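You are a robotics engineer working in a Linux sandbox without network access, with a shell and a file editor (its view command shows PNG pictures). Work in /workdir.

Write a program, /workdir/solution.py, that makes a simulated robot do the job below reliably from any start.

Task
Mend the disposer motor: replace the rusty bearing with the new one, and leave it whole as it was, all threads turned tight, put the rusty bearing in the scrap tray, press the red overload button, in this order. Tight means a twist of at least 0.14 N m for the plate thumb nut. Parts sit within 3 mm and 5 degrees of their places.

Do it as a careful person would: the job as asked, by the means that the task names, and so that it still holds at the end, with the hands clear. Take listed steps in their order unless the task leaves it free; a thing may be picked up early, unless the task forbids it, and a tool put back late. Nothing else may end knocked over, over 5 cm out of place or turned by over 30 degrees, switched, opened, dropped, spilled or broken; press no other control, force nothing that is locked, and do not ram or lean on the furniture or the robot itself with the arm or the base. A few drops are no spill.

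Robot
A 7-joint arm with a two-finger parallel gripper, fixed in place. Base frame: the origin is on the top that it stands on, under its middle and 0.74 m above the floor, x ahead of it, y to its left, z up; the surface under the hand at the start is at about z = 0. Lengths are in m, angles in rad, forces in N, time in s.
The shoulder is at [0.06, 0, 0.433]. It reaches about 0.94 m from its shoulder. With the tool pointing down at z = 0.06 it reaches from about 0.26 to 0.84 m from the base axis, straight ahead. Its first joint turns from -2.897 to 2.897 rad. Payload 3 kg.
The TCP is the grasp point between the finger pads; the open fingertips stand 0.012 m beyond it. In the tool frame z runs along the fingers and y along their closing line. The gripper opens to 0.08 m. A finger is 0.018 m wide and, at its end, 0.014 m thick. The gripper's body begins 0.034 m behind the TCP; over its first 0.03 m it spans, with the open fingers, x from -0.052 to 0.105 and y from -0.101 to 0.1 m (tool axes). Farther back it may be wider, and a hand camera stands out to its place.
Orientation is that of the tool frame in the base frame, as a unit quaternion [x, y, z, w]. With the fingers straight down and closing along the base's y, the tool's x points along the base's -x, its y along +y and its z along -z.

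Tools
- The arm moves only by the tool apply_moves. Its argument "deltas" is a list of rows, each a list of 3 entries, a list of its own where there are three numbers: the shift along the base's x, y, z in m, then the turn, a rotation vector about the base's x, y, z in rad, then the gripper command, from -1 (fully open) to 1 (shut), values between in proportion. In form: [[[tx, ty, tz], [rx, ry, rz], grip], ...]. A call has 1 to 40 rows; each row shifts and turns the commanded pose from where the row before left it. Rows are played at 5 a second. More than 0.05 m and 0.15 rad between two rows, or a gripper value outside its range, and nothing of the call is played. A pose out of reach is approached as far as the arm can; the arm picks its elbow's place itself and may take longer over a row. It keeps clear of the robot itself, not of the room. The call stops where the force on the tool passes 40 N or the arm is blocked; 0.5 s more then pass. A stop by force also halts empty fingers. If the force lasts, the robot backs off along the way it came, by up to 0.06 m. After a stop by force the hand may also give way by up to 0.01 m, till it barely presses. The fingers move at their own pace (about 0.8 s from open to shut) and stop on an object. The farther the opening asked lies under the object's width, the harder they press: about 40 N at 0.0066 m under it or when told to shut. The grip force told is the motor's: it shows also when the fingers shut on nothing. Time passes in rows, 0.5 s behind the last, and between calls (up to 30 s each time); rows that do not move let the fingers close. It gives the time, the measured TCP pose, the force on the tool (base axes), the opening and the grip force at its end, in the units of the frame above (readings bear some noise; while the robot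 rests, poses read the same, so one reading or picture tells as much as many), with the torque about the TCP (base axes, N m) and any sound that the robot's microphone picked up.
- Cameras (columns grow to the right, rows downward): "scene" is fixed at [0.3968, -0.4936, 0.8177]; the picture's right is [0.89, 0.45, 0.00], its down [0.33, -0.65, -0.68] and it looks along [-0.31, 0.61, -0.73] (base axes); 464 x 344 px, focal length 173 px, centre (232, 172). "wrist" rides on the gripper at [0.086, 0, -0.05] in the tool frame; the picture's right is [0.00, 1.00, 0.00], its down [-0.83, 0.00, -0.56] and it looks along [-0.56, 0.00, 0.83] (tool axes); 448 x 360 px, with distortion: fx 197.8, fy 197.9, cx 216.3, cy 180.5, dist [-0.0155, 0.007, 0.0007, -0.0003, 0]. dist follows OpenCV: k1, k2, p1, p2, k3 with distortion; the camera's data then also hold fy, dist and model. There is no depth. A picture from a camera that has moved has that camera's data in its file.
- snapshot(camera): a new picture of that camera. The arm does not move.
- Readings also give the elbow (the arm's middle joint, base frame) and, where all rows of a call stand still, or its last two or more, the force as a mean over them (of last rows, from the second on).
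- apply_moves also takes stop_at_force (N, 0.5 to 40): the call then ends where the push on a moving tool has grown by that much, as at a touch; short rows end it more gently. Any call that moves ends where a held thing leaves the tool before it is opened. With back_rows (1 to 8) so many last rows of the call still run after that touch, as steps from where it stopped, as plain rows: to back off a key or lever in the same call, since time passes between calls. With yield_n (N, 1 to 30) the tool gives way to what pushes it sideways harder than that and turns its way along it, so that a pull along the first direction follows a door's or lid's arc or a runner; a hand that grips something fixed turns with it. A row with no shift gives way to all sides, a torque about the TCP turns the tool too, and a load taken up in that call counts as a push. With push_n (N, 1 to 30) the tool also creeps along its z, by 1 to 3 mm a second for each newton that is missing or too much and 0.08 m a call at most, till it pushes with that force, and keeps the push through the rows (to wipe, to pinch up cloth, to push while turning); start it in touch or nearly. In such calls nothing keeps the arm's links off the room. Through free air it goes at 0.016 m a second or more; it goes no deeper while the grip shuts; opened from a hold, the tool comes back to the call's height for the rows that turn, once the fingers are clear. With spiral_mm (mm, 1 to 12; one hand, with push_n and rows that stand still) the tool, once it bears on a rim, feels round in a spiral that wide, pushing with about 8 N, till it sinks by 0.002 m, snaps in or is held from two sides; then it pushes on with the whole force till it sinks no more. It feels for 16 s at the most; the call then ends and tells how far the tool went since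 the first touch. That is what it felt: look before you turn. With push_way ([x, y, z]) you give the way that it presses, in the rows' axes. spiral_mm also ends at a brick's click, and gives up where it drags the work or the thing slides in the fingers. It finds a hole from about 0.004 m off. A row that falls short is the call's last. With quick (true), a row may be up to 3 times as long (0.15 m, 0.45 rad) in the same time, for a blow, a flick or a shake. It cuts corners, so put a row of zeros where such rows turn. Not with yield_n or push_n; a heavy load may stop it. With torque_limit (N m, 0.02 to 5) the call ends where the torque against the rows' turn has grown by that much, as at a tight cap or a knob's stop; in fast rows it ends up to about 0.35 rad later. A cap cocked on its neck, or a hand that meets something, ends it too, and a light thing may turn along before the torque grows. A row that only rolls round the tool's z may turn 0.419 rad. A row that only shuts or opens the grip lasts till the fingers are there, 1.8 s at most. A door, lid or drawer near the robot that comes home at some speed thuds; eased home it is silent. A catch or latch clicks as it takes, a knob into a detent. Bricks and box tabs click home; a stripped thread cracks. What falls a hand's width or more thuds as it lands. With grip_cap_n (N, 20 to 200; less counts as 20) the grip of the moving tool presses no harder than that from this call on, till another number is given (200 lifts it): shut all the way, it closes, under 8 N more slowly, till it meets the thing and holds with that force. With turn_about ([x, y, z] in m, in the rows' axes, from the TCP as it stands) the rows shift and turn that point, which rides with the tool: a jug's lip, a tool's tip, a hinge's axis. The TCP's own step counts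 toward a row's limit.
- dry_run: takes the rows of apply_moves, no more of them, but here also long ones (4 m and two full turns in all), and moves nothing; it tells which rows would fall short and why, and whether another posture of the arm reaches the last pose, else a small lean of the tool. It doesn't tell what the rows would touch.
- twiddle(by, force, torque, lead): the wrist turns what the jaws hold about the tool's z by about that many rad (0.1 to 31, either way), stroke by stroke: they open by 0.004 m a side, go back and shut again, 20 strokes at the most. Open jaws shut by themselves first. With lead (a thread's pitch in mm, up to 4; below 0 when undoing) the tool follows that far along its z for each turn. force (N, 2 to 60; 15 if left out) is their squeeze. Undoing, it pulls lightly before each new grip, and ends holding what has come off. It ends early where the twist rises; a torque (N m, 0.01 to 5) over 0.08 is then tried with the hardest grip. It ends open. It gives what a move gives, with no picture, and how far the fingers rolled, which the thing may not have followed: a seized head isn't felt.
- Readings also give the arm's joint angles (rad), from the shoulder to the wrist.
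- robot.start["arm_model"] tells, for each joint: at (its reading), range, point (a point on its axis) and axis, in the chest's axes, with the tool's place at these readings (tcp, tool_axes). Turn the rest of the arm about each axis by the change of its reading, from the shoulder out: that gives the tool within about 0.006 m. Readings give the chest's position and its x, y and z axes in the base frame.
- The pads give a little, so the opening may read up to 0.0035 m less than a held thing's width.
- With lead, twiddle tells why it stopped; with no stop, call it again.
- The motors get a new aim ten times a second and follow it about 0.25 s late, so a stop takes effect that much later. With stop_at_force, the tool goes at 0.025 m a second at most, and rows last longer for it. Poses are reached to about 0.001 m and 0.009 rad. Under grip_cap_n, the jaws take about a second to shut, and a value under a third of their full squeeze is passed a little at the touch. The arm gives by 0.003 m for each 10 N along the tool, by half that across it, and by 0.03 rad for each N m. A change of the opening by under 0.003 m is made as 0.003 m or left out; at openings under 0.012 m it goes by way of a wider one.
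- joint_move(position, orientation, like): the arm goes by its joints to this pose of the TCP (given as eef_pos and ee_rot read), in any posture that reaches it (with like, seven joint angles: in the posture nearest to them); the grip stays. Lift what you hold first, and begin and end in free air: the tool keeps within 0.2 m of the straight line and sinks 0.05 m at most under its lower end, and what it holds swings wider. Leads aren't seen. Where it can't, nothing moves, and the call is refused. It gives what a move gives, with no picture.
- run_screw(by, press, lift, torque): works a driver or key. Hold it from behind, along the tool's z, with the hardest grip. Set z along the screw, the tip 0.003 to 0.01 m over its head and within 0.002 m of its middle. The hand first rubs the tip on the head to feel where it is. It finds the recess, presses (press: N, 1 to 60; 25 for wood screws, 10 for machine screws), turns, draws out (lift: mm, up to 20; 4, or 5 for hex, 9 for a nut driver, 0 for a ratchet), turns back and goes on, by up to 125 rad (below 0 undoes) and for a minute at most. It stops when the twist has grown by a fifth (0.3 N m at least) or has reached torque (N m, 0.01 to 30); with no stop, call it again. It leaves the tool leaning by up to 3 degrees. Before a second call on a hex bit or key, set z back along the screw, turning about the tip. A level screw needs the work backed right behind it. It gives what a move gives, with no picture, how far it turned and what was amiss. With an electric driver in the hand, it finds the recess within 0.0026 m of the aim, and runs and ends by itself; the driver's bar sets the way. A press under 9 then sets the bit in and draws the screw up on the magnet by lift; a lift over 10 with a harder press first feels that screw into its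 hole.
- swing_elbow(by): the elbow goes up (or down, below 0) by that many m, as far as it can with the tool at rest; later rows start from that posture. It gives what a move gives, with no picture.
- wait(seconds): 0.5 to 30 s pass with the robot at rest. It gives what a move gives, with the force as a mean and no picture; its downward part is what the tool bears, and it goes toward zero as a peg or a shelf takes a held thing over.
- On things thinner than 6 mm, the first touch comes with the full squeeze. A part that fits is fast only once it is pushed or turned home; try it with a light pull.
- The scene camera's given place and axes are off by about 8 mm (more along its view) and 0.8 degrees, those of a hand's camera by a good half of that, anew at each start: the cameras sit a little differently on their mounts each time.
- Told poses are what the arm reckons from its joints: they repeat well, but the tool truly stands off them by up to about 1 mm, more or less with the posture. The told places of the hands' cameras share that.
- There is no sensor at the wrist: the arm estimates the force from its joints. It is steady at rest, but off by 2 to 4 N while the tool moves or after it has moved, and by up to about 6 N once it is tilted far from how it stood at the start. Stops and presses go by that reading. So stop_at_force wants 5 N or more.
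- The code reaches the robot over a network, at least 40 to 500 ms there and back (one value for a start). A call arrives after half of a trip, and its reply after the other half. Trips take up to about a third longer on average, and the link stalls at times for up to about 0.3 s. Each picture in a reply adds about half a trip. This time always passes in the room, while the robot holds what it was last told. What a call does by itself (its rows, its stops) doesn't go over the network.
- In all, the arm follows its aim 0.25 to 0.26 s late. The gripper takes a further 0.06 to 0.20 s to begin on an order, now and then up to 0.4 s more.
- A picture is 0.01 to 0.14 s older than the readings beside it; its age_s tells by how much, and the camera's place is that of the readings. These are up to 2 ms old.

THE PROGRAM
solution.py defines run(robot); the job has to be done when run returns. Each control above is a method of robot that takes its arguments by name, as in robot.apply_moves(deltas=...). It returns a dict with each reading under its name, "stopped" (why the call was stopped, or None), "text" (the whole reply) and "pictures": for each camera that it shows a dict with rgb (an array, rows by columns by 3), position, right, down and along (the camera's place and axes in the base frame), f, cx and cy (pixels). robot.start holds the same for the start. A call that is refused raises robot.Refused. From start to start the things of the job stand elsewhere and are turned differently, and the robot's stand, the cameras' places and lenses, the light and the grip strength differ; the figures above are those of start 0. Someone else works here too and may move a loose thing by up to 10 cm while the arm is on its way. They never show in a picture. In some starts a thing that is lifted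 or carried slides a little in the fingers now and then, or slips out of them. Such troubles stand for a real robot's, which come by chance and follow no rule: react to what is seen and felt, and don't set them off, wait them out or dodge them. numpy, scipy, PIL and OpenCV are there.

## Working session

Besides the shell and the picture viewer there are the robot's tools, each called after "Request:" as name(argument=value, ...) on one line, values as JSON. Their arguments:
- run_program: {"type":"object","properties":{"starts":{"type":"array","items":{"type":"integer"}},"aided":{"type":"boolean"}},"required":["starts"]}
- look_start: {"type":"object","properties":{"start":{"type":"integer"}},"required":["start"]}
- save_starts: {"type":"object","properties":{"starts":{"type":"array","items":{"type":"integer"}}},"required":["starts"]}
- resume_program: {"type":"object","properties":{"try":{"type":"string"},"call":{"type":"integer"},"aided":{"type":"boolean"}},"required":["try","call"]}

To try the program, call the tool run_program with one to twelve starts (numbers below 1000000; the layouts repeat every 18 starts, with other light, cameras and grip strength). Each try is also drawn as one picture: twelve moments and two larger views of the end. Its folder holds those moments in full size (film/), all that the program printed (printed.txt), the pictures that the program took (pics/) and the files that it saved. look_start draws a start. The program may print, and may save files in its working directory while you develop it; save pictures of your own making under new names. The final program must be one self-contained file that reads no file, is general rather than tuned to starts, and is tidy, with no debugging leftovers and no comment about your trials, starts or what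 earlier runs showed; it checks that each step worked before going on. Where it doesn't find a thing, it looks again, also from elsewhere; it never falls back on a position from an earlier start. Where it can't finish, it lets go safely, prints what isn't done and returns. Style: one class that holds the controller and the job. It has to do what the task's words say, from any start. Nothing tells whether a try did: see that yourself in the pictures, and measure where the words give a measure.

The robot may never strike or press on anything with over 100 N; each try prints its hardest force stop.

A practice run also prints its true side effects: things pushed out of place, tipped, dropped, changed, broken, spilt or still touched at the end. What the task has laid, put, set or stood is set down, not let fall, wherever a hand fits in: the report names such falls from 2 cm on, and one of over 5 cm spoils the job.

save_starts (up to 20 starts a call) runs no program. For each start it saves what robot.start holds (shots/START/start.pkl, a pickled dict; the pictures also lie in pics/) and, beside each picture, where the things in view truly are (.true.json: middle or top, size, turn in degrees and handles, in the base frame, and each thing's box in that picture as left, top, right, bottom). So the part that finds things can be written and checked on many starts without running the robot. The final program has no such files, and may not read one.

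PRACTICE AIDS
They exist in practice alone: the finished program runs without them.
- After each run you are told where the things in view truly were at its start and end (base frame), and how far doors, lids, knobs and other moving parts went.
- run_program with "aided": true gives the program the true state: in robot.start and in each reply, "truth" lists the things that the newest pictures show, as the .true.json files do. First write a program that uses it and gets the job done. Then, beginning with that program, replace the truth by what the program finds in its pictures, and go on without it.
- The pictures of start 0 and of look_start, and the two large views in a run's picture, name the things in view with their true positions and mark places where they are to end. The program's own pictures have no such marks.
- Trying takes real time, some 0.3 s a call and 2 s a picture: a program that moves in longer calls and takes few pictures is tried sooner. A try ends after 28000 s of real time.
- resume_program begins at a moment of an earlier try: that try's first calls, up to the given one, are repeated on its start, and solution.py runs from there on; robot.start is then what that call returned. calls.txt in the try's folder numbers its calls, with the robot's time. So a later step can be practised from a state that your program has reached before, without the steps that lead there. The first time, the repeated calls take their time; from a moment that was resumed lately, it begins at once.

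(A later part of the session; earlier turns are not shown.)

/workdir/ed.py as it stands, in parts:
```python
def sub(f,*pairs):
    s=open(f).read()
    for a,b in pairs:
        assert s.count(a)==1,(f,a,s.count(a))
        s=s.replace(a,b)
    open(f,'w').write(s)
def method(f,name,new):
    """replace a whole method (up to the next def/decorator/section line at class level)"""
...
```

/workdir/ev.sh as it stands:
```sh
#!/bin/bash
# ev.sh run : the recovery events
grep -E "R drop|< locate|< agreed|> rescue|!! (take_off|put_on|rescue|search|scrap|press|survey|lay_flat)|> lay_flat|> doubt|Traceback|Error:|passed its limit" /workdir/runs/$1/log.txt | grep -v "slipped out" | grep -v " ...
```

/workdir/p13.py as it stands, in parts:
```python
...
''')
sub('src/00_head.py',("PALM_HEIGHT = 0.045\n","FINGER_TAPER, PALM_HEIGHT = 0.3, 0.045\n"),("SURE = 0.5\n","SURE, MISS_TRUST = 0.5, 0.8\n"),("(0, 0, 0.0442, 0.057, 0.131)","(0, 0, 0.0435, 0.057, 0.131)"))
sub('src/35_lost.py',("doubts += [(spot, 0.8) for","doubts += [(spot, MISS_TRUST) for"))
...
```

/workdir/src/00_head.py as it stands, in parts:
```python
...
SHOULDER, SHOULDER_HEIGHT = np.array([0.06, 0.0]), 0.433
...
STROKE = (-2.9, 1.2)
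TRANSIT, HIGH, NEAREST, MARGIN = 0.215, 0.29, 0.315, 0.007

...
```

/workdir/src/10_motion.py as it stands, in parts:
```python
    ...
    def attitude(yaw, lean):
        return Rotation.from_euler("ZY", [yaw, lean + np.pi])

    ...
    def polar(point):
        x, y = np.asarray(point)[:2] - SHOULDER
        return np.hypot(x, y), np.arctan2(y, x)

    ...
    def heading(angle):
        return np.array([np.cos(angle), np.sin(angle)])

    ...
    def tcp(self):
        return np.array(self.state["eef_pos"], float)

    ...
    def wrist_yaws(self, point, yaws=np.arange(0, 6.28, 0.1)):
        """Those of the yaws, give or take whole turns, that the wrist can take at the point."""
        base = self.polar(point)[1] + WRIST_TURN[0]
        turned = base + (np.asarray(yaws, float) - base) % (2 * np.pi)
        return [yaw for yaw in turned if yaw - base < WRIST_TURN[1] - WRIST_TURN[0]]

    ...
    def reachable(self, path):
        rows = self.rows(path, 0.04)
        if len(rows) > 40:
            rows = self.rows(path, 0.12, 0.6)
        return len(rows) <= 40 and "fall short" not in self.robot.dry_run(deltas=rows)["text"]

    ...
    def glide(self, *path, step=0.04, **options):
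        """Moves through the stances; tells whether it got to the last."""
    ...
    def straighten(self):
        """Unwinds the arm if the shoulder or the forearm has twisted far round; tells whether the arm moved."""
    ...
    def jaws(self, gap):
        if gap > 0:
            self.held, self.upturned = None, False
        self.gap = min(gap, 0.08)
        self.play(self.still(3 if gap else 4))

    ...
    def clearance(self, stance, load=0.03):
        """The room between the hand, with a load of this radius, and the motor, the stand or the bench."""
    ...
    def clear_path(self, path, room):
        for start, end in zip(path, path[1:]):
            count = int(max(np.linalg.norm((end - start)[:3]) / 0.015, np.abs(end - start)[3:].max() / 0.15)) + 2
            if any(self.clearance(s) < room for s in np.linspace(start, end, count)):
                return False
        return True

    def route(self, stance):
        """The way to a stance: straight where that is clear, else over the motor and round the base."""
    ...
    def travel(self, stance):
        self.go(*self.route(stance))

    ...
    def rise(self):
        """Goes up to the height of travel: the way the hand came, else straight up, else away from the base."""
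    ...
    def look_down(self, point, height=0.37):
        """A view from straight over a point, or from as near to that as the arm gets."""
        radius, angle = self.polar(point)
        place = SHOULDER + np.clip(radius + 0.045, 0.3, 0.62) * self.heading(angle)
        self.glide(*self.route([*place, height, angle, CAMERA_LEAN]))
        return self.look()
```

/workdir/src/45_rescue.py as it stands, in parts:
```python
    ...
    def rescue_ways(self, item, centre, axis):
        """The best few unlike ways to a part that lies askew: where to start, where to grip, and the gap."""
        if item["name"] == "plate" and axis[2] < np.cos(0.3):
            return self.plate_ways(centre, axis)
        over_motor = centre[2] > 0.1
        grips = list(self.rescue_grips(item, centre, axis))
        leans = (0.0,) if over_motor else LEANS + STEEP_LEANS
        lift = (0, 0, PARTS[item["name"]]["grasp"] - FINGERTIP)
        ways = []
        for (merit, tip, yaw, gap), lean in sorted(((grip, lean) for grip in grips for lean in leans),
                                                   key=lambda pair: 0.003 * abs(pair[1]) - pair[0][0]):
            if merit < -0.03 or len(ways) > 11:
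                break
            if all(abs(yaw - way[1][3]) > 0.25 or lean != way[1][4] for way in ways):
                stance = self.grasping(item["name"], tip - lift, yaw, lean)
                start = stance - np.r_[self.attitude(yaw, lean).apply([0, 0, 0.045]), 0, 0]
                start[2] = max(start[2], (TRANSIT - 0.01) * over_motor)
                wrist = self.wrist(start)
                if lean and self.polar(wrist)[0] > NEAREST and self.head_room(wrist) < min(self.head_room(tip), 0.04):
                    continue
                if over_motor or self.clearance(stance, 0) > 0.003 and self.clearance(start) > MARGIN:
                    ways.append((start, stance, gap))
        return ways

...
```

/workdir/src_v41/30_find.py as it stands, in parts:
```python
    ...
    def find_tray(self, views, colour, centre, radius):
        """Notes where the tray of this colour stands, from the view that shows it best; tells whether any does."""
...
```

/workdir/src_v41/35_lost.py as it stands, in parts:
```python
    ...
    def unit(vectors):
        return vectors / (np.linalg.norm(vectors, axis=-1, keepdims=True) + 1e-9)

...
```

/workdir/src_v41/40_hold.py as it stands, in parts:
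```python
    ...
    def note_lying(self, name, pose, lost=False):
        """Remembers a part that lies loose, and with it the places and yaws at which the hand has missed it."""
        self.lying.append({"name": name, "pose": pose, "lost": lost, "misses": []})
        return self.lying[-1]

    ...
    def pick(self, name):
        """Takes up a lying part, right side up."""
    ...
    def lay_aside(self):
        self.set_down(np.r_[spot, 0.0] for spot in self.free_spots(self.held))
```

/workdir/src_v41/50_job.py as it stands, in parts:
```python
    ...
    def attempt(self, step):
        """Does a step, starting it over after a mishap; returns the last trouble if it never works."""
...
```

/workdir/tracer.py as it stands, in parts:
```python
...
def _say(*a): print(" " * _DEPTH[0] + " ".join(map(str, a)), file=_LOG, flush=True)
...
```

```bash
cd /workdir && cat src/35_lost.py; cat tracer.py
```

```text
    # ------------------------------------------------------------------ parts that lie askew

    @staticmethod
    def unit(vectors):
        return vectors / (np.linalg.norm(vectors, axis=-1, keepdims=True) + 1e-9)

    def evidence(self, view, colour, blur):
        """Per pixel: the direction of the edge there as a doubled angle, its strength, and the colour's match."""
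        gy, gx = np.gradient(view["lab"], axis=(0, 1))
        energy = (gx * gx + gy * gy).sum(-1) + 2.0 ** 2
        layers = [(gx * gx - gy * gy).sum(-1) / energy, 2 * (gx * gy).sum(-1) / energy, self.tint(view, colour)]
        sight = self.in_sight(view, np.moveaxis(np.indices(energy.shape)[::-1], 0, -1))
        return cv2.GaussianBlur(np.dstack(layers).astype(np.float32) * sight[..., None], (0, 0), blur)

    def ring_scores(self, view, evidence, shape, centres, axes, count):
        """How well a ring with each of these centres and axes explains the view's edges and colours."""
        half = shape["height"] / 2
        rings = np.array([c[2:] for c in shape["circles"] if c[:2] == (0, 0)]) - (half, 0)
        angle = (np.arange(count) + 0.5) * 2 * np.pi / count
        around = np.column_stack([np.cos(angle), np.sin(angle), 0 * angle])
        points, tangents = [], []
        for z, radius in rings:
            covered = any(abs(r - radius) < 0.001 and above > z + 0.004 for above, r in rings)
            shown = around[: count // 2 if covered else count]
            points += [radius * shown + (0, 0, z)]
            tangents += [np.cross((0, 0, radius), shown) * 2 * np.pi / count]
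            if covered:
                points += [np.array([(side * radius, 0, z + k * half / 2) for side in (-1, 1) for k in (1, 3)])]
                tangents += [np.tile((0, 0, half), (4, 1))]
        points, tangents = np.vstack(points), np.vstack(tangents)
        sight = self.unit(self.camera(view)[0] - centres)
        up = axes * np.sign((axes * sight).sum(1, keepdims=True))
        across = self.unit(np.cross(sight, up))
        frames = np.stack([across, np.cross(up, across), up], 1)
        pixels = self.project(view, centres[:, None] + points @ frames)
        along = self.project(view, centres[:, None] + (points + tangents) @ frames) - pixels
        found = self.sample(evidence, pixels)
        u, v = along[..., 0], along[..., 1]
        length = np.hypot(u, v) + 1e-6
        way = np.stack([v * v - u * u, -2 * u * v], -1) / length[..., None] ** 2
        match = (way * found[..., :2]).sum(-1)
        if shape.get("keyed"):
            edge = 1.15 * match.mean(1)
        else:
            lengthwise = (way * self.unit((way * length[..., None]).sum(1, keepdims=True))).sum(-1)
            sides, ends = ((match * weight).sum(1) / weight.sum(1)
                           for weight in (length * (1 + lengthwise), length * (1 - lengthwise)))
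            edge = np.sqrt(np.maximum(sides, 0) * np.maximum(ends, 0))
        *_, z, radius, colour = shape["spots"][-1]
        spot = radius * around + (0, 0, z - half)
        wall = rings[0, 1] * around[1: count // 2 - 1]
        face, wall = (self.sample(evidence, self.project(view, centres[:, None] + p @ frames))[..., 2].mean(1)
                      for p in (spot, wall))
        facing = (up * sight).sum(1)
        wall = {"blue": 0.5, "steel": face}.get(colour, wall)
        return edge * (0.3 + 0.7 * (facing * face + (1 - facing) * wall))

    def relief(self, points, margin):
        """The height of the known things under the points; a margin widens what stands up."""
        local = (points[..., :2] - self.motor[:2]) @ self.turn(self.motor)[:2, :2]
        heights = BOARD_TOP * (np.abs(local) < np.add(HOUSING["boxes"][0][1:4:2], margin)).all(-1)
        for colour, tray in self.trays.items():
            local = (points[..., :2] - tray["middle"]) @ self.unit(tray["sides"]).T
            outside = (np.abs(local) - np.linalg.norm(tray["sides"], axis=1) / 2).max(-1)
            heights = np.maximum(heights, TRAY_RIMS[colour] * (np.abs(outside + 0.001) < 0.0025 + margin))
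        rings = [(*self.placed(self.motor, (x, y, 0))[:2], *rest) for x, y, *rest in RELIEF]
        rings += [(*place[:2], -1, c[3], place[2] + c[2]) for name, place in self.known_parts()
                  for c in PARTS[name]["circles"] if c[:2] == (0, 0)]
        for x, y, inner, outer, top in rings:
            radius = np.hypot(points[..., 0] - x, points[..., 1] - y)
            heights = np.maximum(heights, top * ((radius > inner - margin) & (radius < outer + margin)))
        return heights

    def known_parts(self):
        return ([(name, self.seat(seat)) for seat, name in self.fitted.items()]
                + [(item["name"], item["pose"][:3]) for item in self.lying if not item["lost"]])

    def resting(self, shape, places, axes, margin):
        """How high the centre of a part with this axis lies when it is lowered onto each place."""
        radius, half = shape["circles"][0][3], shape["height"] / 2
        around = self.heading(np.arange(12) * np.pi / 6).T
        top = shape["circles"][0][2] - half
        points = np.vstack([np.column_stack([r * around, np.full(12, z)])
                            for r, z in ((radius, -half), (0.65 * radius, -half), (radius, top))])
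        up = axes * np.where(axes[:, 2:] < 0, -1, 1)
        across = self.unit(np.cross(up, (1e-4, 0, 1)))
        offsets = points @ np.stack([across, np.cross(up, across), up], 1)
        under = self.relief(places[:, None, :2] + offsets[..., :2], margin)
        if shape.get("keyed"):
            under[under > 0.1] = np.maximum(under[under > 0.1], SEATS["plate"][2])
        return (under - offsets[..., 2]).max(1)

    def propped(self):
        """Centres and axes of the plate as it stands on its edge and leans on the motor."""
        azimuth, tilt, floor = (grid.ravel() for grid in np.meshgrid(
            np.arange(0, 2 * np.pi, 0.035), np.arange(0.6, 1.56, 0.04), (0, BOARD_TOP)))
        out = np.minimum((SEATS["plate"][2] - floor) / np.tan(tilt), 2 * MOTOR_RADIUS * np.cos(tilt))
        out += MOTOR_RADIUS * (1 - np.cos(tilt))
        axes = np.column_stack([(np.sin(tilt) * self.heading(azimuth)).T, np.cos(tilt)])
        middles = np.column_stack([self.motor[:2] + (out * self.heading(azimuth)).T,
                                   floor + MOTOR_RADIUS * np.sin(tilt)])
        return middles + PARTS["plate"]["height"] / 2 * axes, axes

    def guesses(self, views, layers, shape, place, radius):
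        """Centres and axes with which a part may have come to rest round the place."""
        ticks = np.arange(-radius, radius, 0.004)
        places = np.stack(np.meshgrid(ticks, ticks), -1).reshape(-1, 2)
        places = place + places[np.linalg.norm(places, axis=1) < radius]
        upright = np.tile((0.0, 0.0, 1.0), (len(places), 1))
        centres = np.column_stack([places, self.resting(shape, places, upright, -0.0025)])
        promise = 0
        for view, layer in zip(views, layers):
            if shape.get("keyed"):
                promise += self.ring_scores(view, cv2.GaussianBlur(layer, (0, 0), 2), shape, centres, upright, 24)
            else:
                promise += self.sample(cv2.GaussianBlur(layer[..., 2], (0, 0), 6), self.project(view, centres))
        tilts = (0, 0.13, 0.3, 0.7) if shape.get("keyed") else (0, 0.5, 1.0, 1.5)
        axes = [np.r_[np.sin(tilt) * self.heading(2 * np.pi * k / count), np.cos(tilt)]
                for tilt, count in zip(tilts, (1, 7, 12, 13)) for k in range(count)]
        places = places[np.argsort(-promise)[:700]]
        places, axes = np.repeat(places, len(axes), 0), np.tile(axes, (len(places), 1))
        low, high = (self.resting(shape, places, axes, margin) for margin in (-0.0025, 0.0015))
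        levels = [(low + k * 0.007, low > -1) for k in range(3)] + [(high, high > low + 0.018)]
        poses = [(np.column_stack([places, z])[kept], axes[kept]) for z, kept in levels]
        return [np.vstack(values) for values in zip(*poses, *[self.propped()] * shape.get("keyed", 0))]

    def locate(self, views, item, place, radius):
        """The score, centre and axis of the pose round the place that fits the part best in all views."""
        shape = PARTS[item["name"]]
        doubts = [(spot, 0.0) for name, spot in self.known_parts()
                  if "plate" not in (name, item["name"]) and name != self.fitted.get("bearing")]
        doubts += [(spot, MISS_TRUST) for spot, _ in item["misses"]]

        def scores(layers, centres, axes, count):
            blocks = [slice(k, k + 4000) for k in range(0, len(centres), 4000)]
            seen = np.array([self.in_sight(view, self.project(view, centres)) & ~self.behind_motor(view, centres)
                             for view in views])
            score = [np.concatenate([self.ring_scores(view, layer, shape, centres[b], axes[b], count) for b in blocks])
                     for view, layer in zip(views, layers)]
            score = (seen * score).sum(0) / np.maximum(seen.sum(0), 2.1)
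            for spot, trust in doubts:
                score[np.linalg.norm((centres - spot)[:, :2], axis=1) < 0.012] *= trust
            return score

        def likely(centres, axes):
            low, high = (self.resting(shape, centres, axes, margin) for margin in (-0.0025, 0.0015))
            sunk, afloat = low - centres[:, 2], centres[:, 2] - high
            return 1 - 60 * np.maximum(sunk - 0.002, 0) - 25 * np.maximum(afloat - 0.002, 0)

        coarse, fine = ([self.evidence(view, shape["spots"][-1][4], blur) for view in views] for blur in (1.3, 0.6))
        centres, axes = self.guesses(views, coarse, shape, place, radius)
        count = 24 if shape.get("keyed") else 12
        best = np.argsort(-scores(coarse, centres, axes, count))[:150]
        centres, axes = centres[best], axes[best]
        chance, tilting = np.random.default_rng(0), 0.0024 / shape["circles"][0][3]
        for spread, kept in ((1.0, 100), (0.7, 60), (0.5, 40), (0.35, 20), (0.25, 10), (0.15, 1)):
            noise = spread * chance.normal(size=(2, len(centres), 40, 3)) * (np.arange(40) > 0)[:, None]
            tried = centres[:, None] + 0.0015 * noise[0], self.unit(axes[:, None] + tilting * noise[1])
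            flat = [values.reshape(-1, 3) for values in tried]
            score = (scores(coarse if spread > 0.6 else fine, *flat, 2 * count) * likely(*flat)).reshape(-1, 40)
            best = np.argsort(-score.max(1))[:kept]
            centres, axes = (values[best, score[best].argmax(1)] for values in tried)
        return score.max(), centres[0], axes[0] * np.sign(axes[0, 2])



# ---- development tracer
import pickle as _pk, traceback as _tb
_LOG = open("log.txt", "w"); _LOOKS = []; _DEPTH = [0]; _N = [0]; _TRUTH = [None]
def _fmt(v):
        if "lab" in v: return "view%d" % v.get("n", -1)
        if "circles" in v: return "shape"
        return "{" + ",".join(f"{k}:{_fmt(x)}" for k, x in v.items()) + "}"
    if isinstance(v, np.ndarray): return "[" + " ".join("%.4f" % x for x in v.ravel()[:9]) + "]"
    if isinstance(v, (list, tuple)): return "(" + ",".join(_fmt(x) for x in v[:6]) + ")"
    if isinstance(v, (float, np.floating)): return "%.4g" % v
    return str(v)[:160]
def _say(*a): print(" " * _DEPTH[0] + " ".join(map(str, a)), file=_LOG, flush=True)
class _Robot:
    def __init__(s, r, m): s._r = r; s._m = m; s.start = r.start; s.Refused = r.Refused
    def __getattr__(s, name):
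        def call(**k):
            try: r = getattr(s._r, name)(**k)
            except s.Refused as e:
                _say("REFUSED", name, str(e)[:300], {a: np.round(b, 2).tolist() for a, b in k.items() if a != "deltas"}); raise
            _N[0] += 1
            if name == "snapshot":
                M = s._m[0]
                _LOOKS.append(dict(n=_N[0], state={a: b for a, b in M.state.items() if a not in ("pictures", "truth")}, mount=M.mount.copy(), motor=None if M.motor is None else M.motor.copy(), held=M.held, hold=M.hold, fitted=dict(M.fitted), lying=[dict(i, misses=list(i["misses"])) for i in M.lying], truth=r.get("truth")))
                tr = [(t["name"][-14:], t.get("centre"), t.get("yaw")) + ((t["tilt"],) if t.get("tilt") else ()) for t in r.get("truth") or [] if not any(w in t["name"] for w in ("leaflet", "shirt"))]
                _say(f"#{_N[0]} snap", *tr)
            elif name == "dry_run":
                _say(f"#{_N[0]} dry", r["text"][:330].replace("\n", " "))
            else:
                opt = {a: b for a, b in k.items() if a != "deltas"}
                txt = [l for l in r["text"].split("\n") if l.strip() and not l.startswith(("chest", "elbow", "joint", "clock", "eef_pos", "ee_rot", "force:", "torque:", "finger_gap", "gripper_force", "mean force", "stops so"))]
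                _say(f"#{_N[0]} {name[:5]} t={r['clock']:.0f} n={len(k.get('deltas', []))} {opt or ''} p={_fmt(np.array(r['eef_pos']))} f={np.round(r['force'], 1).tolist()} tz={r['torque'][2]:.2f} gap={r['finger_gap']} j={np.round(r['joint angles'], 1).tolist()}".replace(", ", ","), *txt)
            return r
        return call
def _wrap(name, both):
    f = getattr(MotorMender, name)
    def g(self, *a, **k):
        if both: _say(">", name, *[_fmt(x) for x in a if not hasattr(x, "__next__")])
        _DEPTH[0] += both
        try: r = f(self, *a, **k)
        except Exception as e:
            _say("!!", name, repr(e)); raise
        finally: _DEPTH[0] -= both
        if name == "look": r["n"] = _N[0]
        elif name == "fit":
            if _DEPTH[0] < 50: _say("fit", _fmt(a[0]), "d=", np.round((r[0] - a[2]) * 1000, 1).tolist(), "%.2f" % r[2])
        elif name == "check_hold": _say("< check_hold", r, np.round(self.hold[0] * 1000, 1), np.round(self.hold[1][:2, 2], 3))
        elif r is not None: _say("<", name, _fmt(r))
        return r
    setattr(MotorMender, name, g)
_sight = MotorMender.sightings
def _quiet(self, *a, **k):
    _DEPTH[0] += 50
    try: r = _sight(self, *a, **k)
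    finally: _DEPTH[0] -= 50
    _say("sightings", _fmt(a[0]), _fmt(r)); return r
MotorMender.sightings = _quiet
for _n in "survey calibrate take_off put_on close_on set_down search thread_on scrap press_button seated unscrew take_up rescue lay_flat doubt tighten".split():
    if hasattr(MotorMender, _n): _wrap(_n, 1)
for _n in "look fit check_hold go_down locate agreed_sighting".split(): _wrap(_n, 0)
def run(robot):
    box = []
    M = MotorMender(_Robot(robot, box)); box.append(M)
    try: (globals().get("experiment") or MotorMender.mend)(M)
    except Exception as e:
        _say(_tb.format_exc()); print("EXC", repr(e)[:150])
    _say("mount", _fmt(M.mount))
    _pk.dump(_LOOKS, open("looks.pkl", "wb"))
```

```bash
cd /workdir && for s in 92 94 96 101 103 111; do echo "== $s"; grep -E "stop_at_force': 8|stop_at_force': 15|!! |< go_down" runs/046_start$s/log.txt | sed -n 1,400p | cut -c1-420 | grep -A0 -E "out of reach|!!|go_down" | tail -n +4 | head -14; done
```

```text
== 92
 < go_down [0.4302 0.3570 0.0138 1.6000 0.0000]
--
!! go_down RuntimeError('the hand finds no way down to the place')
!! go_down RuntimeError('the hand finds no way down to the place')
!! go_down RuntimeError('the hand finds no way down to the place')
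< go_down [0.0327 0.2368 0.0333 1.5000 0.4000]
 < go_down [0.0538 0.2482 0.0204 4.7000 -0.4000]
 !! take_up RuntimeError('the new bearing is not seen where it lay')
 !! go_down RuntimeError('the hand finds no way down to the place')
 !! take_up RuntimeError('the hand finds no way down to the place')
--
 < go_down [0.0407 0.2517 0.0538 4.3753 -0.5500]
 #157 apply t=319 n=16 {'stop_at_force': 8} p=[0.0386 0.2423 0.0429] f=[1.5,2.0,0.5] tz=0.04 gap=0.0486 j=[1.6,0.6,0.1,2.7,0.4,0.4,-3.2] out of reach, approached as far as the arm can: row 6 (row 6: the arm would meet the robot's body; short by 0.003 m and 0.0 rad)
 !! rescue RuntimeError('the new bearing could not be lifted')
== 94
 < go_down [0.3361 0.2679 0.0138 1.6000 0.0000]
--
!! go_down RuntimeError('the hand finds no way down to the place')
!! go_down RuntimeError('the hand finds no way down to the place')
!! go_down RuntimeError('the hand finds no way down to the place')
< go_down [-0.0272 0.2465 0.0328 1.5000 0.4000]
 < go_down [-0.0577 0.2590 0.0197 4.7000 -0.2500]
 !! take_up RuntimeError('the new bearing is not seen where it lay')
 !! go_down RuntimeError('the hand finds no way down to the place')
 !! take_up RuntimeError('the hand finds no way down to the place')
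--
 < go_down [-0.0256 0.2477 0.0582 4.6417 -0.1200]
 #108 apply t=159 n=16 {'stop_at_force': 8} p=[-0.0267 0.2464 0.0553] f=[-0.9,0.1,1.3] tz=-0.04 gap=0.0439 j=[1.4,0.6,0.2,2.7,-1.7,0.1,-1.4] out of reach, approached as far as the arm can: row 3 (row 3: the arm would meet the robot's body; short by 0.003 m and 0.0 rad)
 !! rescue RuntimeError('the new bearing could not be lifted')
== 96
 < go_down [0.3171 0.3061 0.0138 1.7000 0.0000]
--
!! go_down RuntimeError('the hand finds no way down to the place')
!! go_down RuntimeError('the hand finds no way down to the place')
!! go_down RuntimeError('the hand finds no way down to the place')
< go_down [0.0136 0.2506 0.0322 1.5000 0.4000]
 < go_down [0.0427 0.2469 0.0208 1.7000 0.7000]
 !! take_up RuntimeError('the new bearing is not seen where it lay')
 !! go_down RuntimeError('the hand finds no way down to the place')
 !! take_up RuntimeError('the hand finds no way down to the place')
--
 < go_down [0.0241 0.2651 0.0538 4.2895 -0.5500]
--
 !! rescue RuntimeError('the new bearing could not be lifted')
== 101
 < go_down [0.4525 0.3505 0.0138 1.6000 0.0000]
--
!! go_down RuntimeError('the hand finds no way down to the place')
!! go_down RuntimeError('the hand finds no way down to the place')
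!! go_down RuntimeError('the hand finds no way down to the place')
< go_down [0.0058 0.2588 0.0322 1.5000 0.4000]
 < go_down [-0.0102 0.2744 0.0178 4.7000 0.0000]
 !! take_up RuntimeError('the new bearing is not seen where it lay')
 !! go_down RuntimeError('the hand finds no way down to the place')
 !! take_up RuntimeError('the hand finds no way down to the place')
--
 < go_down [-0.0142 0.2736 0.0499 2.2515 0.7000]
--
 !! rescue RuntimeError('the new bearing could not be lifted')
== 103
 < go_down [0.4800 -0.0547 0.0138 0.9000 0.0000]
--
!! go_down RuntimeError('the hand finds no way down to the place')
!! go_down RuntimeError('the hand finds no way down to the place')
!! go_down RuntimeError('the hand finds no way down to the place')
< go_down [0.1685 0.1834 0.0322 0.0000 0.4000]
 < go_down [0.1979 0.1766 0.0197 3.3000 -0.2500]
 !! take_up RuntimeError('the new bearing is not seen where it lay')
 !! go_down RuntimeError('the hand finds no way down to the place')
 !! take_up RuntimeError('the hand finds no way down to the place')
--
 < go_down [0.1772 0.1809 0.0565 2.9913 -0.4000]
--
 !! rescue RuntimeError('the new bearing could not be lifted')
== 111
 < go_down [0.6562 0.1000 0.0138 1.0000 0.0000]
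--
!! go_down RuntimeError('the hand finds no way down to the place')
!! go_down RuntimeError('the hand finds no way down to the place')
!! go_down RuntimeError('the hand finds no way down to the place')
< go_down [0.1958 0.1256 0.0325 0.3000 0.4000]
 < go_down [0.2162 0.1447 0.0197 3.7000 -0.2500]
 !! take_up RuntimeError('the new bearing is not seen where it lay')
 !! go_down RuntimeError('the hand finds no way down to the place')
 !! take_up RuntimeError('the hand finds no way down to the place')
--
 < go_down [0.2057 0.1404 0.0538 0.7138 0.5500]
--
 !! rescue RuntimeError('the new bearing could not be lifted')
```

```bash
cd /workdir && cat ed.py && python3 - <<'EOF'
import re
p='src/10_motion.py'
import glob
for f in glob.glob('src/*.py'):
    s=open(f).read()
    if 'def ways_down' in s: print(f)
EOF
grep -n "go_down\|ways_down" src/*.py; cat t56.py | head -60
```

```text
def sub(f,*pairs):
    s=open(f).read()
    for a,b in pairs:
        assert s.count(a)==1,(f,a,s.count(a))
        s=s.replace(a,b)
    open(f,'w').write(s)
def method(f,name,new):
    """replace a whole method (up to the next def/decorator/section line at class level)"""
    import re
    s=open(f).read()
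    m=re.search(r'(    @\w+\n)?    def %s\('%name,s); assert m,(f,name)
    n=re.search(r'\n(    def |    @|    # ---|def )',s[m.end():])
    end=m.end()+n.start()+1 if n else len(s)
    s=s[:m.start()]+(new.strip('\n')+'\n\n' if new.strip() else '')+('\n' if n and n.group(1)=='def ' else '')+s[end:]
    open(f,'w').write(s)
src/10_motion.py
src/10_motion.py:241:    def ways_down(self, stances, hover):
src/10_motion.py:265:    def go_down(self, stances, hover, **options):
src/10_motion.py:267:        for stance, way in self.ways_down(stances, hover):
src/40_hold.py:121:            stance = self.go_down(self.grasps(item), 0.1 if name == "plate" else 0.065)
src/40_hold.py:169:        stance = self.go_down((stance for place in places for stance in self.roomiest(
src/45_rescue.py:112:        reached = self.go_down([way[0] for way in ways], 0, stop_at_force=15)
src/45_rescue.py:138:        self.go_down((stance for spot in self.free_spots(name) for stance in self.roomiest(
src/45_rescue.py:190:        stance = self.go_down(self.rolling_grasps(name, place, item), 0.02)
from rp import *
from multiprocessing import Pool
import sys
T=json.load(open('truth18.json'))
def setup(k):
    t=T[str(k)]; M=make(); M.calibrated=True; M.fitted={}
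    m=t['jammed disposer motor']; M.motor=np.array([m[0],m[1],0,np.radians(m[3]),0,0])
    b=t['new bearing']; a=np.radians(b[3]); R=np.array([M.heading(a),M.heading(a+np.pi/2)])
    corners=b[:2]+np.array([[-1,-1],[1,-1],[1,1],[-1,1]])*(0.065,0.055)@R
    M.trays['blue']={"middle": corners.mean(0), "sides": corners[[1, 3]] - corners[0],"rim": np.linspace(corners, np.roll(corners, 1, 0), 20).reshape(-1, 2)}
    M.aim=np.r_[M.motor[:2],0.215,M.polar(M.motor)[1]+0.8,0]; M.aim_turn=M.attitude(*M.aim[3:])
    M.reachable=lambda path: True
    return M,np.array(b[:2]),R
def count(M,stances,hover):
    out=[]
    for s in stances:
        w=next(M.ways_down([s],hover),None)
        if w: out.append(s)
        if len(out)>=5: break
    return len(out)
def one(k):
    M,c,R=setup(k); lines=[]
    for dy in (0.03,0.015,0,-0.015,-0.03):
        l=''
        for dx in (-0.04,-0.02,0,0.02,0.04):
            p=c+np.array([dx,dy])@R
            M.lying=[]; item=M.note_lying('new bearing',np.r_[p,0.004,0,0,0])
            a=count(M,M.grasps(item),0.065)
            item['lost']=True
            b='-' if a>=3 else count(M,[w[0] for w in M.rescue_ways(item,np.r_[p,0.0095],np.array([0,0,1.]))],0)
            l+=f' {a}/{b}'
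        lines.append(l)
    return k,c,lines
if __name__=='__main__':
  with Pool(2) as p:
    res=p.map(one,[int(x) for x in sys.argv[1:]] or range(18))
  for i in range(0,len(res),6):
    print(' | '.join(f'{k:2d} {c[0]:.3f},{c[1]:.3f}    '.ljust(20)[:20] for k,c,_ in res[i:i+6]))
    for j in range(5): print(' | '.join(l[j] for _,_,l in res[i:i+6]))
```

```bash
cd /workdir && python3 - <<'EOF'
from ed import *
method('src/10_motion.py','ways_down','''
    def ways_down(self, stances, hover, depth):
        """The stances with open ways to just short of them; first those with room to spare and the elbow in line.

        The arm has to be able to go on from each by the depth, along the fingers.
        """
        narrow, cramped = [], []
        for stance in stances:
            radius, angle = self.polar(stance)
            near = stance + (0, 0, hover, 0, 0)
            end = stance + np.r_[self.attitude(*stance[3:]).apply([0, 0, depth]), 0, 0]
            nearer = [goal - np.r_[0.003 * self.heading(angle), 0, 0, 0] for goal in (end, near)]
            detours = [(height, swing) for swing in (0, -0.5, 0.5) for height in (0.16, 0.12, 0.09)]
            for height, swing in [(TRANSIT, 0)] + detours * int(radius < NEAREST):
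                entry = SHOULDER + max(radius, NEAREST) * self.heading(angle + swing)
                way = [np.r_[entry, max(TRANSIT, near[2]), near[3:]],
                       np.r_[near[:2], max(height, near[2]), near[3:]], near]
                if not self.clear_path([*way, stance], MARGIN):
                    continue
                if self.cramped([*way, end]):
                    cramped.append((stance, way, end))
                elif self.reachable([*self.route(way[0]), *way, end, *nearer]):
                    yield stance, way, end
                else:
                    narrow.append((stance, way, end))
        for stance, way, end in narrow + cramped:
            if self.reachable([*self.route(way[0]), *way, end]):
                yield stance, way, end
''')
method('src/10_motion.py','go_down','''
    def go_down(self, stances, hover, depth=0.0, **options):
        """Goes to just short of the first of the stances that the arm can get to; returns that stance."""
        for stance, way, end in self.ways_down(stances, hover, depth):
            self.travel(way[0])
            if self.straighten():
                self.travel(way[0])
            self.way_up = way[::-1]
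            if self.reachable([*way[1:], end]) and self.glide(*way[1:], **options):
                return stance
            self.rise()
        raise RuntimeError("the hand finds no way down to the place")
''')
sub('src/45_rescue.py',
 ("reached = self.go_down([way[0] for way in ways], 0, stop_at_force=15)","reached = self.go_down([way[0] for way in ways], 0, RUN_UP, stop_at_force=15)"),
 ("self.attitude(yaw, lean).apply([0, 0, 0.045])","self.attitude(yaw, lean).apply([0, 0, RUN_UP])"),
 ("len(ways) > 11","len(ways) > 40"),
 ("The best few unlike ways","The best unlike ways"))
sub('src/00_head.py',("TRANSIT, HIGH, NEAREST, MARGIN = 0.215, 0.29, 0.315, 0.007","TRANSIT, HIGH, NEAREST, MARGIN, RUN_UP = 0.215, 0.29, 0.315, 0.007, 0.045"))
EOF
cat > e14.py <<'EOF'


def experiment(M):
    rng = np.random.default_rng(int(abs(M.tcp[0] * 1e4 + M.tcp[1] * 1e5)))
    print(M.attempt(M.survey))
    item = M.lying[0]; centre = item["pose"][:2].copy()
    views = [M.look_down(centre, 0.3)]
    M.find_tray(views, "blue", centre, 0.1)
    sides = M.trays["blue"]["sides"]; sides = M.unit(sides[np.argsort(-np.linalg.norm(sides, axis=1))])
    M.trays.pop("blue")
    def fetch():
        M.pick("new bearing")
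    def reset():
        if M.held: M.lay_aside()
        M.pick("new bearing")
    out = []
    for k in range(2):
        n = [0]
        def step():
            n[0] += 1
            if n[0] > 4: raise KeyError("give up")
            fetch()
        try: tr = M.attempt(step)
        except KeyError: tr = "gave up"
        _say("R result", k, tr, n[0], M.state["clock"]); out.append((n[0], int(M.state["clock"]), str(tr)[:40] if tr else "ok"))
        if tr or k == 1: break
        M.attempt(reset)
        for _ in range(50):
            off = rng.uniform(-1, 1, 2) * (0.036, 0.028)
            target = centre + off @ sides
            if np.abs(off / (0.036, 0.028)).max() > 0.6 and (k == 2 or M.polar(target)[0] < M.polar(centre)[0] + 0.005): break
        done = False
        for z in (0.02, 0.04, 0.07):
            for lean in (0, 0.25, -0.25, 0.4, 0.55):
                st = [np.r_[np.r_[target, z] - M.attitude(y, lean).apply(M.hold[0]), y, lean] for y in M.wrist_yaws(target, np.arange(0, 6.28, 0.3))]
                st = sorted([s for s in st if M.clearance(s) > 0.01 and not M.cramped([s, s])], key=lambda s: -M.clearance(s))[:2]
                try:
                    M.go_down(st, 0); done = True; break
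                except RuntimeError: pass
            if done: break
        _say("R drop", off, target, z, lean, done)
        if not done: M.lay_aside(); continue
        M.jaws(0.042); M.rise(); M.straighten()
        M.note_lying("new bearing", np.r_[centre, 0.004, 0, 0, 0])
        M.travel(np.r_[M.motor[:2], 0.23, M.polar(M.motor)[1] + 0.8, 0])
    print(out)
EOF
./build.sh dev e14.py; nproc
```

```text
1902 solution.py
2
```

Request:
run_program(starts=[92,94,96,101,103], aided=true)

```text
start 92: the program ran to its end; ended at 371 s after 315 calls; force stops 0; side effects: jam bearing is still touched; picture: runs/047_start92/film.png
truly, at the start (base frame, m): jammed disposer motor middle [0.272, 0.494, 0.083], turned 55.0 degrees; new bearing middle [0.057, 0.248, 0.01], turned 36.0 degrees; motor end plate middle [0.272, 0.494, 0.16], turned 55.0 degrees; plate thumb nut middle [0.232, 0.438, 0.16], turned 55.0 degrees; plate thumb nut middle [0.312, 0.55, 0.16], turned 55.0 degrees; jam scrap top [0.371, 0.698, 0.004], turned 66.0 degrees; red overload button middle [0.332, 0.488, 0.153], slid to -0.0 (shut 0.0, open 0.004)
truly, at the end (base frame, m): jammed disposer motor middle [0.272, 0.494, 0.083], turned 55.0 degrees; new bearing middle [0.432, 0.358, 0.206], turned -41.0 degrees; motor end plate middle [0.272, 0.494, 0.16], turned 55.0 degrees; plate thumb nut middle [0.232, 0.438, 0.16], turned 55.0 degrees; jam scrap top [0.371, 0.698, 0.004], turned 66.0 degrees; scrap tray middle [0.371, 0.698, 0.011], turned 66.0 degrees; spare bearing tray middle [0.062, 0.248, 0.006], turned 37.0 degrees
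truly, parts that move: red overload button slides from 0 (shut) to 4 (open) mm: -0 at the start, -0 to -0 on the way, -0 at the end
None
[(1, 49, 'ok'), (3, 370, 'ok')]

start 94: the program ran to its end; ended at 216 s after 186 calls; force stops 0; side effects: jam bearing is still touched; picture: runs/047_start94/film.png
truly, at the start (base frame, m): jammed disposer motor middle [0.183, 0.42, 0.083], turned 59.0 degrees; new bearing middle [-0.057, 0.262, 0.01], turned 17.0 degrees; motor end plate middle [0.183, 0.42, 0.16], turned 59.0 degrees; plate thumb nut middle [0.148, 0.361, 0.16], turned 59.0 degrees; plate thumb nut middle [0.219, 0.479, 0.16], turned 59.0 degrees; jam scrap top [0.348, 0.56, 0.004], turned 64.0 degrees; red overload button middle [0.243, 0.419, 0.153], slid to -0.0 (shut 0.0, open 0.004)
truly, at the end (base frame, m): jammed disposer motor middle [0.183, 0.42, 0.083], turned 59.0 degrees; new bearing middle [0.335, 0.265, 0.206], turned -55.0 degrees; motor end plate middle [0.183, 0.42, 0.16], turned 59.0 degrees; plate thumb nut middle [0.148, 0.361, 0.16], turned 59.0 degrees; jam scrap top [0.348, 0.56, 0.004], turned 64.0 degrees; scrap tray middle [0.348, 0.56, 0.011], turned 64.0 degrees; spare bearing tray middle [-0.057, 0.262, 0.006], turned 17.0 degrees
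truly, parts that move: red overload button slides from 0 (shut) to 4 (open) mm: -0 at the start, -0 to -0 on the way, -0 at the end
None
[(1, 54, 'ok'), (3, 216, 'ok')]

start 96: the program ran to its end; ended at 221 s after 235 calls; force stops 0; side effects: jam bearing is still touched; picture: runs/047_start96/film.png
truly, at the start (base frame, m): jammed disposer motor middle [0.174, 0.466, 0.083], turned -14.0 degrees; new bearing middle [0.044, 0.246, 0.01], turned 24.0 degrees; motor end plate middle [0.174, 0.466, 0.16], turned -14.0 degrees; plate thumb nut middle [0.107, 0.482, 0.16], turned -14.0 degrees; plate thumb nut middle [0.242, 0.45, 0.16], turned -14.0 degrees; jam scrap top [0.364, 0.692, 0.004], turned 55.0 degrees; red overload button middle [0.191, 0.408, 0.153], slid to -0.0 (shut 0.0, open 0.004)
truly, at the end (base frame, m): jammed disposer motor middle [0.174, 0.466, 0.083], turned -14.0 degrees; new bearing middle [0.315, 0.307, 0.207], turned 175.0 degrees; motor end plate middle [0.174, 0.466, 0.16], turned -14.0 degrees; plate thumb nut middle [0.107, 0.482, 0.16], turned -14.0 degrees; plate thumb nut middle [0.242, 0.45, 0.16], turned -14.0 degrees; jam scrap top [0.364, 0.692, 0.004], turned 55.0 degrees; spare bearing tray middle [0.044, 0.246, 0.006], turned 24.0 degrees; scrap tray middle [0.364, 0.692, 0.011], turned 55.0 degrees
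truly, parts that move: red overload button slides from 0 (shut) to 4 (open) mm: -0 at the start, -0 to -0 on the way, -0 at the end
None
[(1, 58, 'ok'), (3, 220, 'ok')]

start 101: the program ran to its end; ended at 447 s after 243 calls; force stops 0; side effects: jam bearing is still touched; picture: runs/047_start101/film.png
truly, at the start (base frame, m): jammed disposer motor middle [0.276, 0.47, 0.083], turned 65.0 degrees; new bearing middle [-0.009, 0.279, 0.01], turned 51.0 degrees; motor end plate middle [0.276, 0.47, 0.16], turned 65.0 degrees; plate thumb nut middle [0.246, 0.408, 0.16], turned 65.0 degrees; plate thumb nut middle [0.306, 0.532, 0.16], turned 65.0 degrees; jam scrap top [0.432, 0.621, 0.004], turned 45.0 degrees
truly, at the end (base frame, m): jammed disposer motor middle [0.276, 0.47, 0.083], turned 65.0 degrees; new bearing middle [-0.007, 0.307, 0.201], turned 166.0 degrees; motor end plate middle [0.276, 0.47, 0.16], turned 65.0 degrees; plate thumb nut middle [0.306, 0.532, 0.16], turned 65.0 degrees; jam scrap top [0.432, 0.621, 0.004], turned 45.0 degrees; spare bearing tray middle [-0.009, 0.279, 0.006], turned 51.0 degrees; blue work t-shirt middle [-0.089, 0.586, 0.04], its own corners (two of the hem, then the upper outer ends) [[-0.013, 0.496, 0.002], [-0.11, 0.58, 0.002], [0.056, 0.588, 0.002], [-0.087, 0.484, 0.001]], the middle of its top edge [-0.166, 0.697, 0.005], 13% lying open
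truly, parts that move: red overload button slides from 0 (shut) to 4 (open) mm: -0 at the start, -0 to -0 on the way, -0 at the end
None
[(3, 342, 'ok'), (2, 446, 'ok')]

start 103: the program ran to its end; ended at 194 s after 150 calls; force stops 0; side effects: jam bearing is still touched; picture: runs/047_start103/film.png
truly, at the start (base frame, m): jammed disposer motor middle [0.407, 0.145, 0.083], turned 2.0 degrees; new bearing middle [0.198, 0.175, 0.01], turned 3.0 degrees; motor end plate middle [0.407, 0.145, 0.16], turned 2.0 degrees; plate thumb nut middle [0.338, 0.143, 0.16], turned 2.0 degrees; plate thumb nut middle [0.476, 0.148, 0.16], turned 2.0 degrees; jam scrap top [0.65, 0.169, 0.004], turned 8.0 degrees; red overload button middle [0.438, 0.095, 0.153], slid to -0.0 (shut 0.0, open 0.004); grinding chamber leaflet middle [0.465, 0.579, 0.813], turned 0.0 degrees
truly, at the end (base frame, m): jammed disposer motor middle [0.407, 0.145, 0.083], turned 2.0 degrees; new bearing middle [0.477, -0.056, 0.207], turned -167.0 degrees; motor end plate middle [0.407, 0.145, 0.16], turned 2.0 degrees; plate thumb nut middle [0.338, 0.143, 0.16], turned 2.0 degrees; plate thumb nut middle [0.476, 0.148, 0.16], turned 2.0 degrees; jam scrap top [0.65, 0.169, 0.004], turned 8.0 degrees; red overload button middle [0.438, 0.095, 0.153], slid to -0.0 (shut 0.0, open 0.004); scrap tray middle [0.65, 0.169, 0.011], turned 8.0 degrees; spare bearing tray middle [0.198, 0.175, 0.006], turned 3.0 degrees
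truly, parts that move: red overload button slides from 0 (shut) to 4 (open) mm: -0 at the start, -0 to -0 on the way, -0 at the end
None
[(1, 48, 'ok'), (3, 194, 'ok')]
```

```bash
cd /workdir; ./ev.sh 047_start101 900; ./ev.sh 047_start92 900;  grep -nE "!!|go_down|R |> take_up|> rescue" runs/047_start101/log.txt | cut -c1-200 | head -40
```

```text
A0.76 A1.87 A1.78 L0.33,z0.008,a0.96 A1.81 L0.33,z0.009,a0.99 L0.13,z0.037,a0.24 L0.28,z0.006,a1.00 L0.08,z0.163,a0.43 L0.03,z0.018,a0.00 L0.26,z0.027,a0.57 L0.25,z0.173,a0.37 A1.82 L0.33,z0.008,a0.96 A1.89 L0.33,z0.007,a0.97 RESC LAY A2.21 
 drop [-0.00595677  0.02549837] [0.00362247 0.25859228] 0.02 -0.25 True A1.84 

A0.70 
 drop [-0.02723262  0.00136343] [0.0341065  0.22886942] 0.02 0.4 True A1.53 L0.30,z0.010,a0.95 A1.87 A1.29 L0.31,z0.010,a0.92 A2.05 L0.45,z0.010,a0.98 L0.12,z0.163,a0.47 L0.27,z0.005,a0.99 L0.13,z0.162,a0.04 L0.05,z0.017,a0.12 L0.21,z0.018,a0.02 L0.13,z0.171,a0.13 A1.08 L0.32,z0.010,a0.92 A1.16 L0.28,z0.009,a0.94 RESC LAY A2.34 

47:> take_up {name:new bearing,pose:[-0.0123 0.2793 0.0040 0.0000 0.0000 0.0000],lost:False,misses:()}
53: < go_down [-0.0123 0.2793 0.0178 4.7000 0.0000]
61:  !! close_on RuntimeError('the new bearing does not lie flat')
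62: !! take_up RuntimeError('the new bearing does not lie flat')
78:> take_up {name:new bearing,pose:[0.0218 0.2800 0.0000 0.0000 0.0000 0.0000],lost:False,misses:(([-0.0088 0.2804 0.0095],4.7))}
88: < go_down [0.0218 0.2800 0.0138 4.8000 0.0000]
98:  !! close_on RuntimeError('the fingers did not get down round the new bearing')
99: !! take_up RuntimeError('the fingers did not get down round the new bearing')
214:> rescue {name:new bearing,pose:[0.0215 0.2798 0.0000 0.0000 0.0000 0.0000],lost:True,misses:(([-0.0088 0.2804 0.0095],4.7),([0.0213 0.2803 0.0102],4.8))} [0.0215 0.2798 0.0055] [0.0000 0.0000 1.0
240: < go_down [0.0090 0.3005 0.0538 2.1130 0.5500]
258: < go_down [0.4525 0.3499 0.0309 1.0000 0.5000]
275:> take_up {name:new bearing,pose:[0.4523 0.3477 0.0000 0.0000 0.0000 0.0000],lost:False,misses:()}
281: < go_down [0.4523 0.3477 0.0138 1.6000 0.0000]
297:R result 0 None 3 342.2
303: < go_down [0.4524 0.3493 0.0141 1.6000 -0.0000]
311:> take_up {name:new bearing,pose:[0.4523 0.3497 0.0000 0.0014 0.0000 0.0000],lost:False,misses:()}
317: < go_down [0.4523 0.3497 0.0138 1.6000 0.0000]
334:!! go_down RuntimeError('the hand finds no way down to the place')
335:!! go_down RuntimeError('the hand finds no way down to the place')
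340:< go_down [0.0037 0.2624 0.0338 4.8000 -0.2500]
341:R drop [-0.00595677  0.02549837] [0.00362247 0.25859228] 0.02 -0.25 True
345:> take_up {name:new bearing,pose:[-0.0123 0.2793 0.0040 0.0000 0.0000 0.0000],lost:False,misses:()}
351: < go_down [-0.0123 0.2793 0.0178 4.7000 0.0000]
354: !! take_up RuntimeError('the new bearing is not seen where it lay')
369:> take_up {name:new bearing,pose:[0.0038 0.2544 0.0000 0.0000 0.0000 0.0000],lost:False,misses:(([-0.0123 0.2793 0.0095],4.7))}
375: < go_down [0.0038 0.2547 0.0164 4.9000 -0.4000]
394:R result 1 None 2 446.5
```

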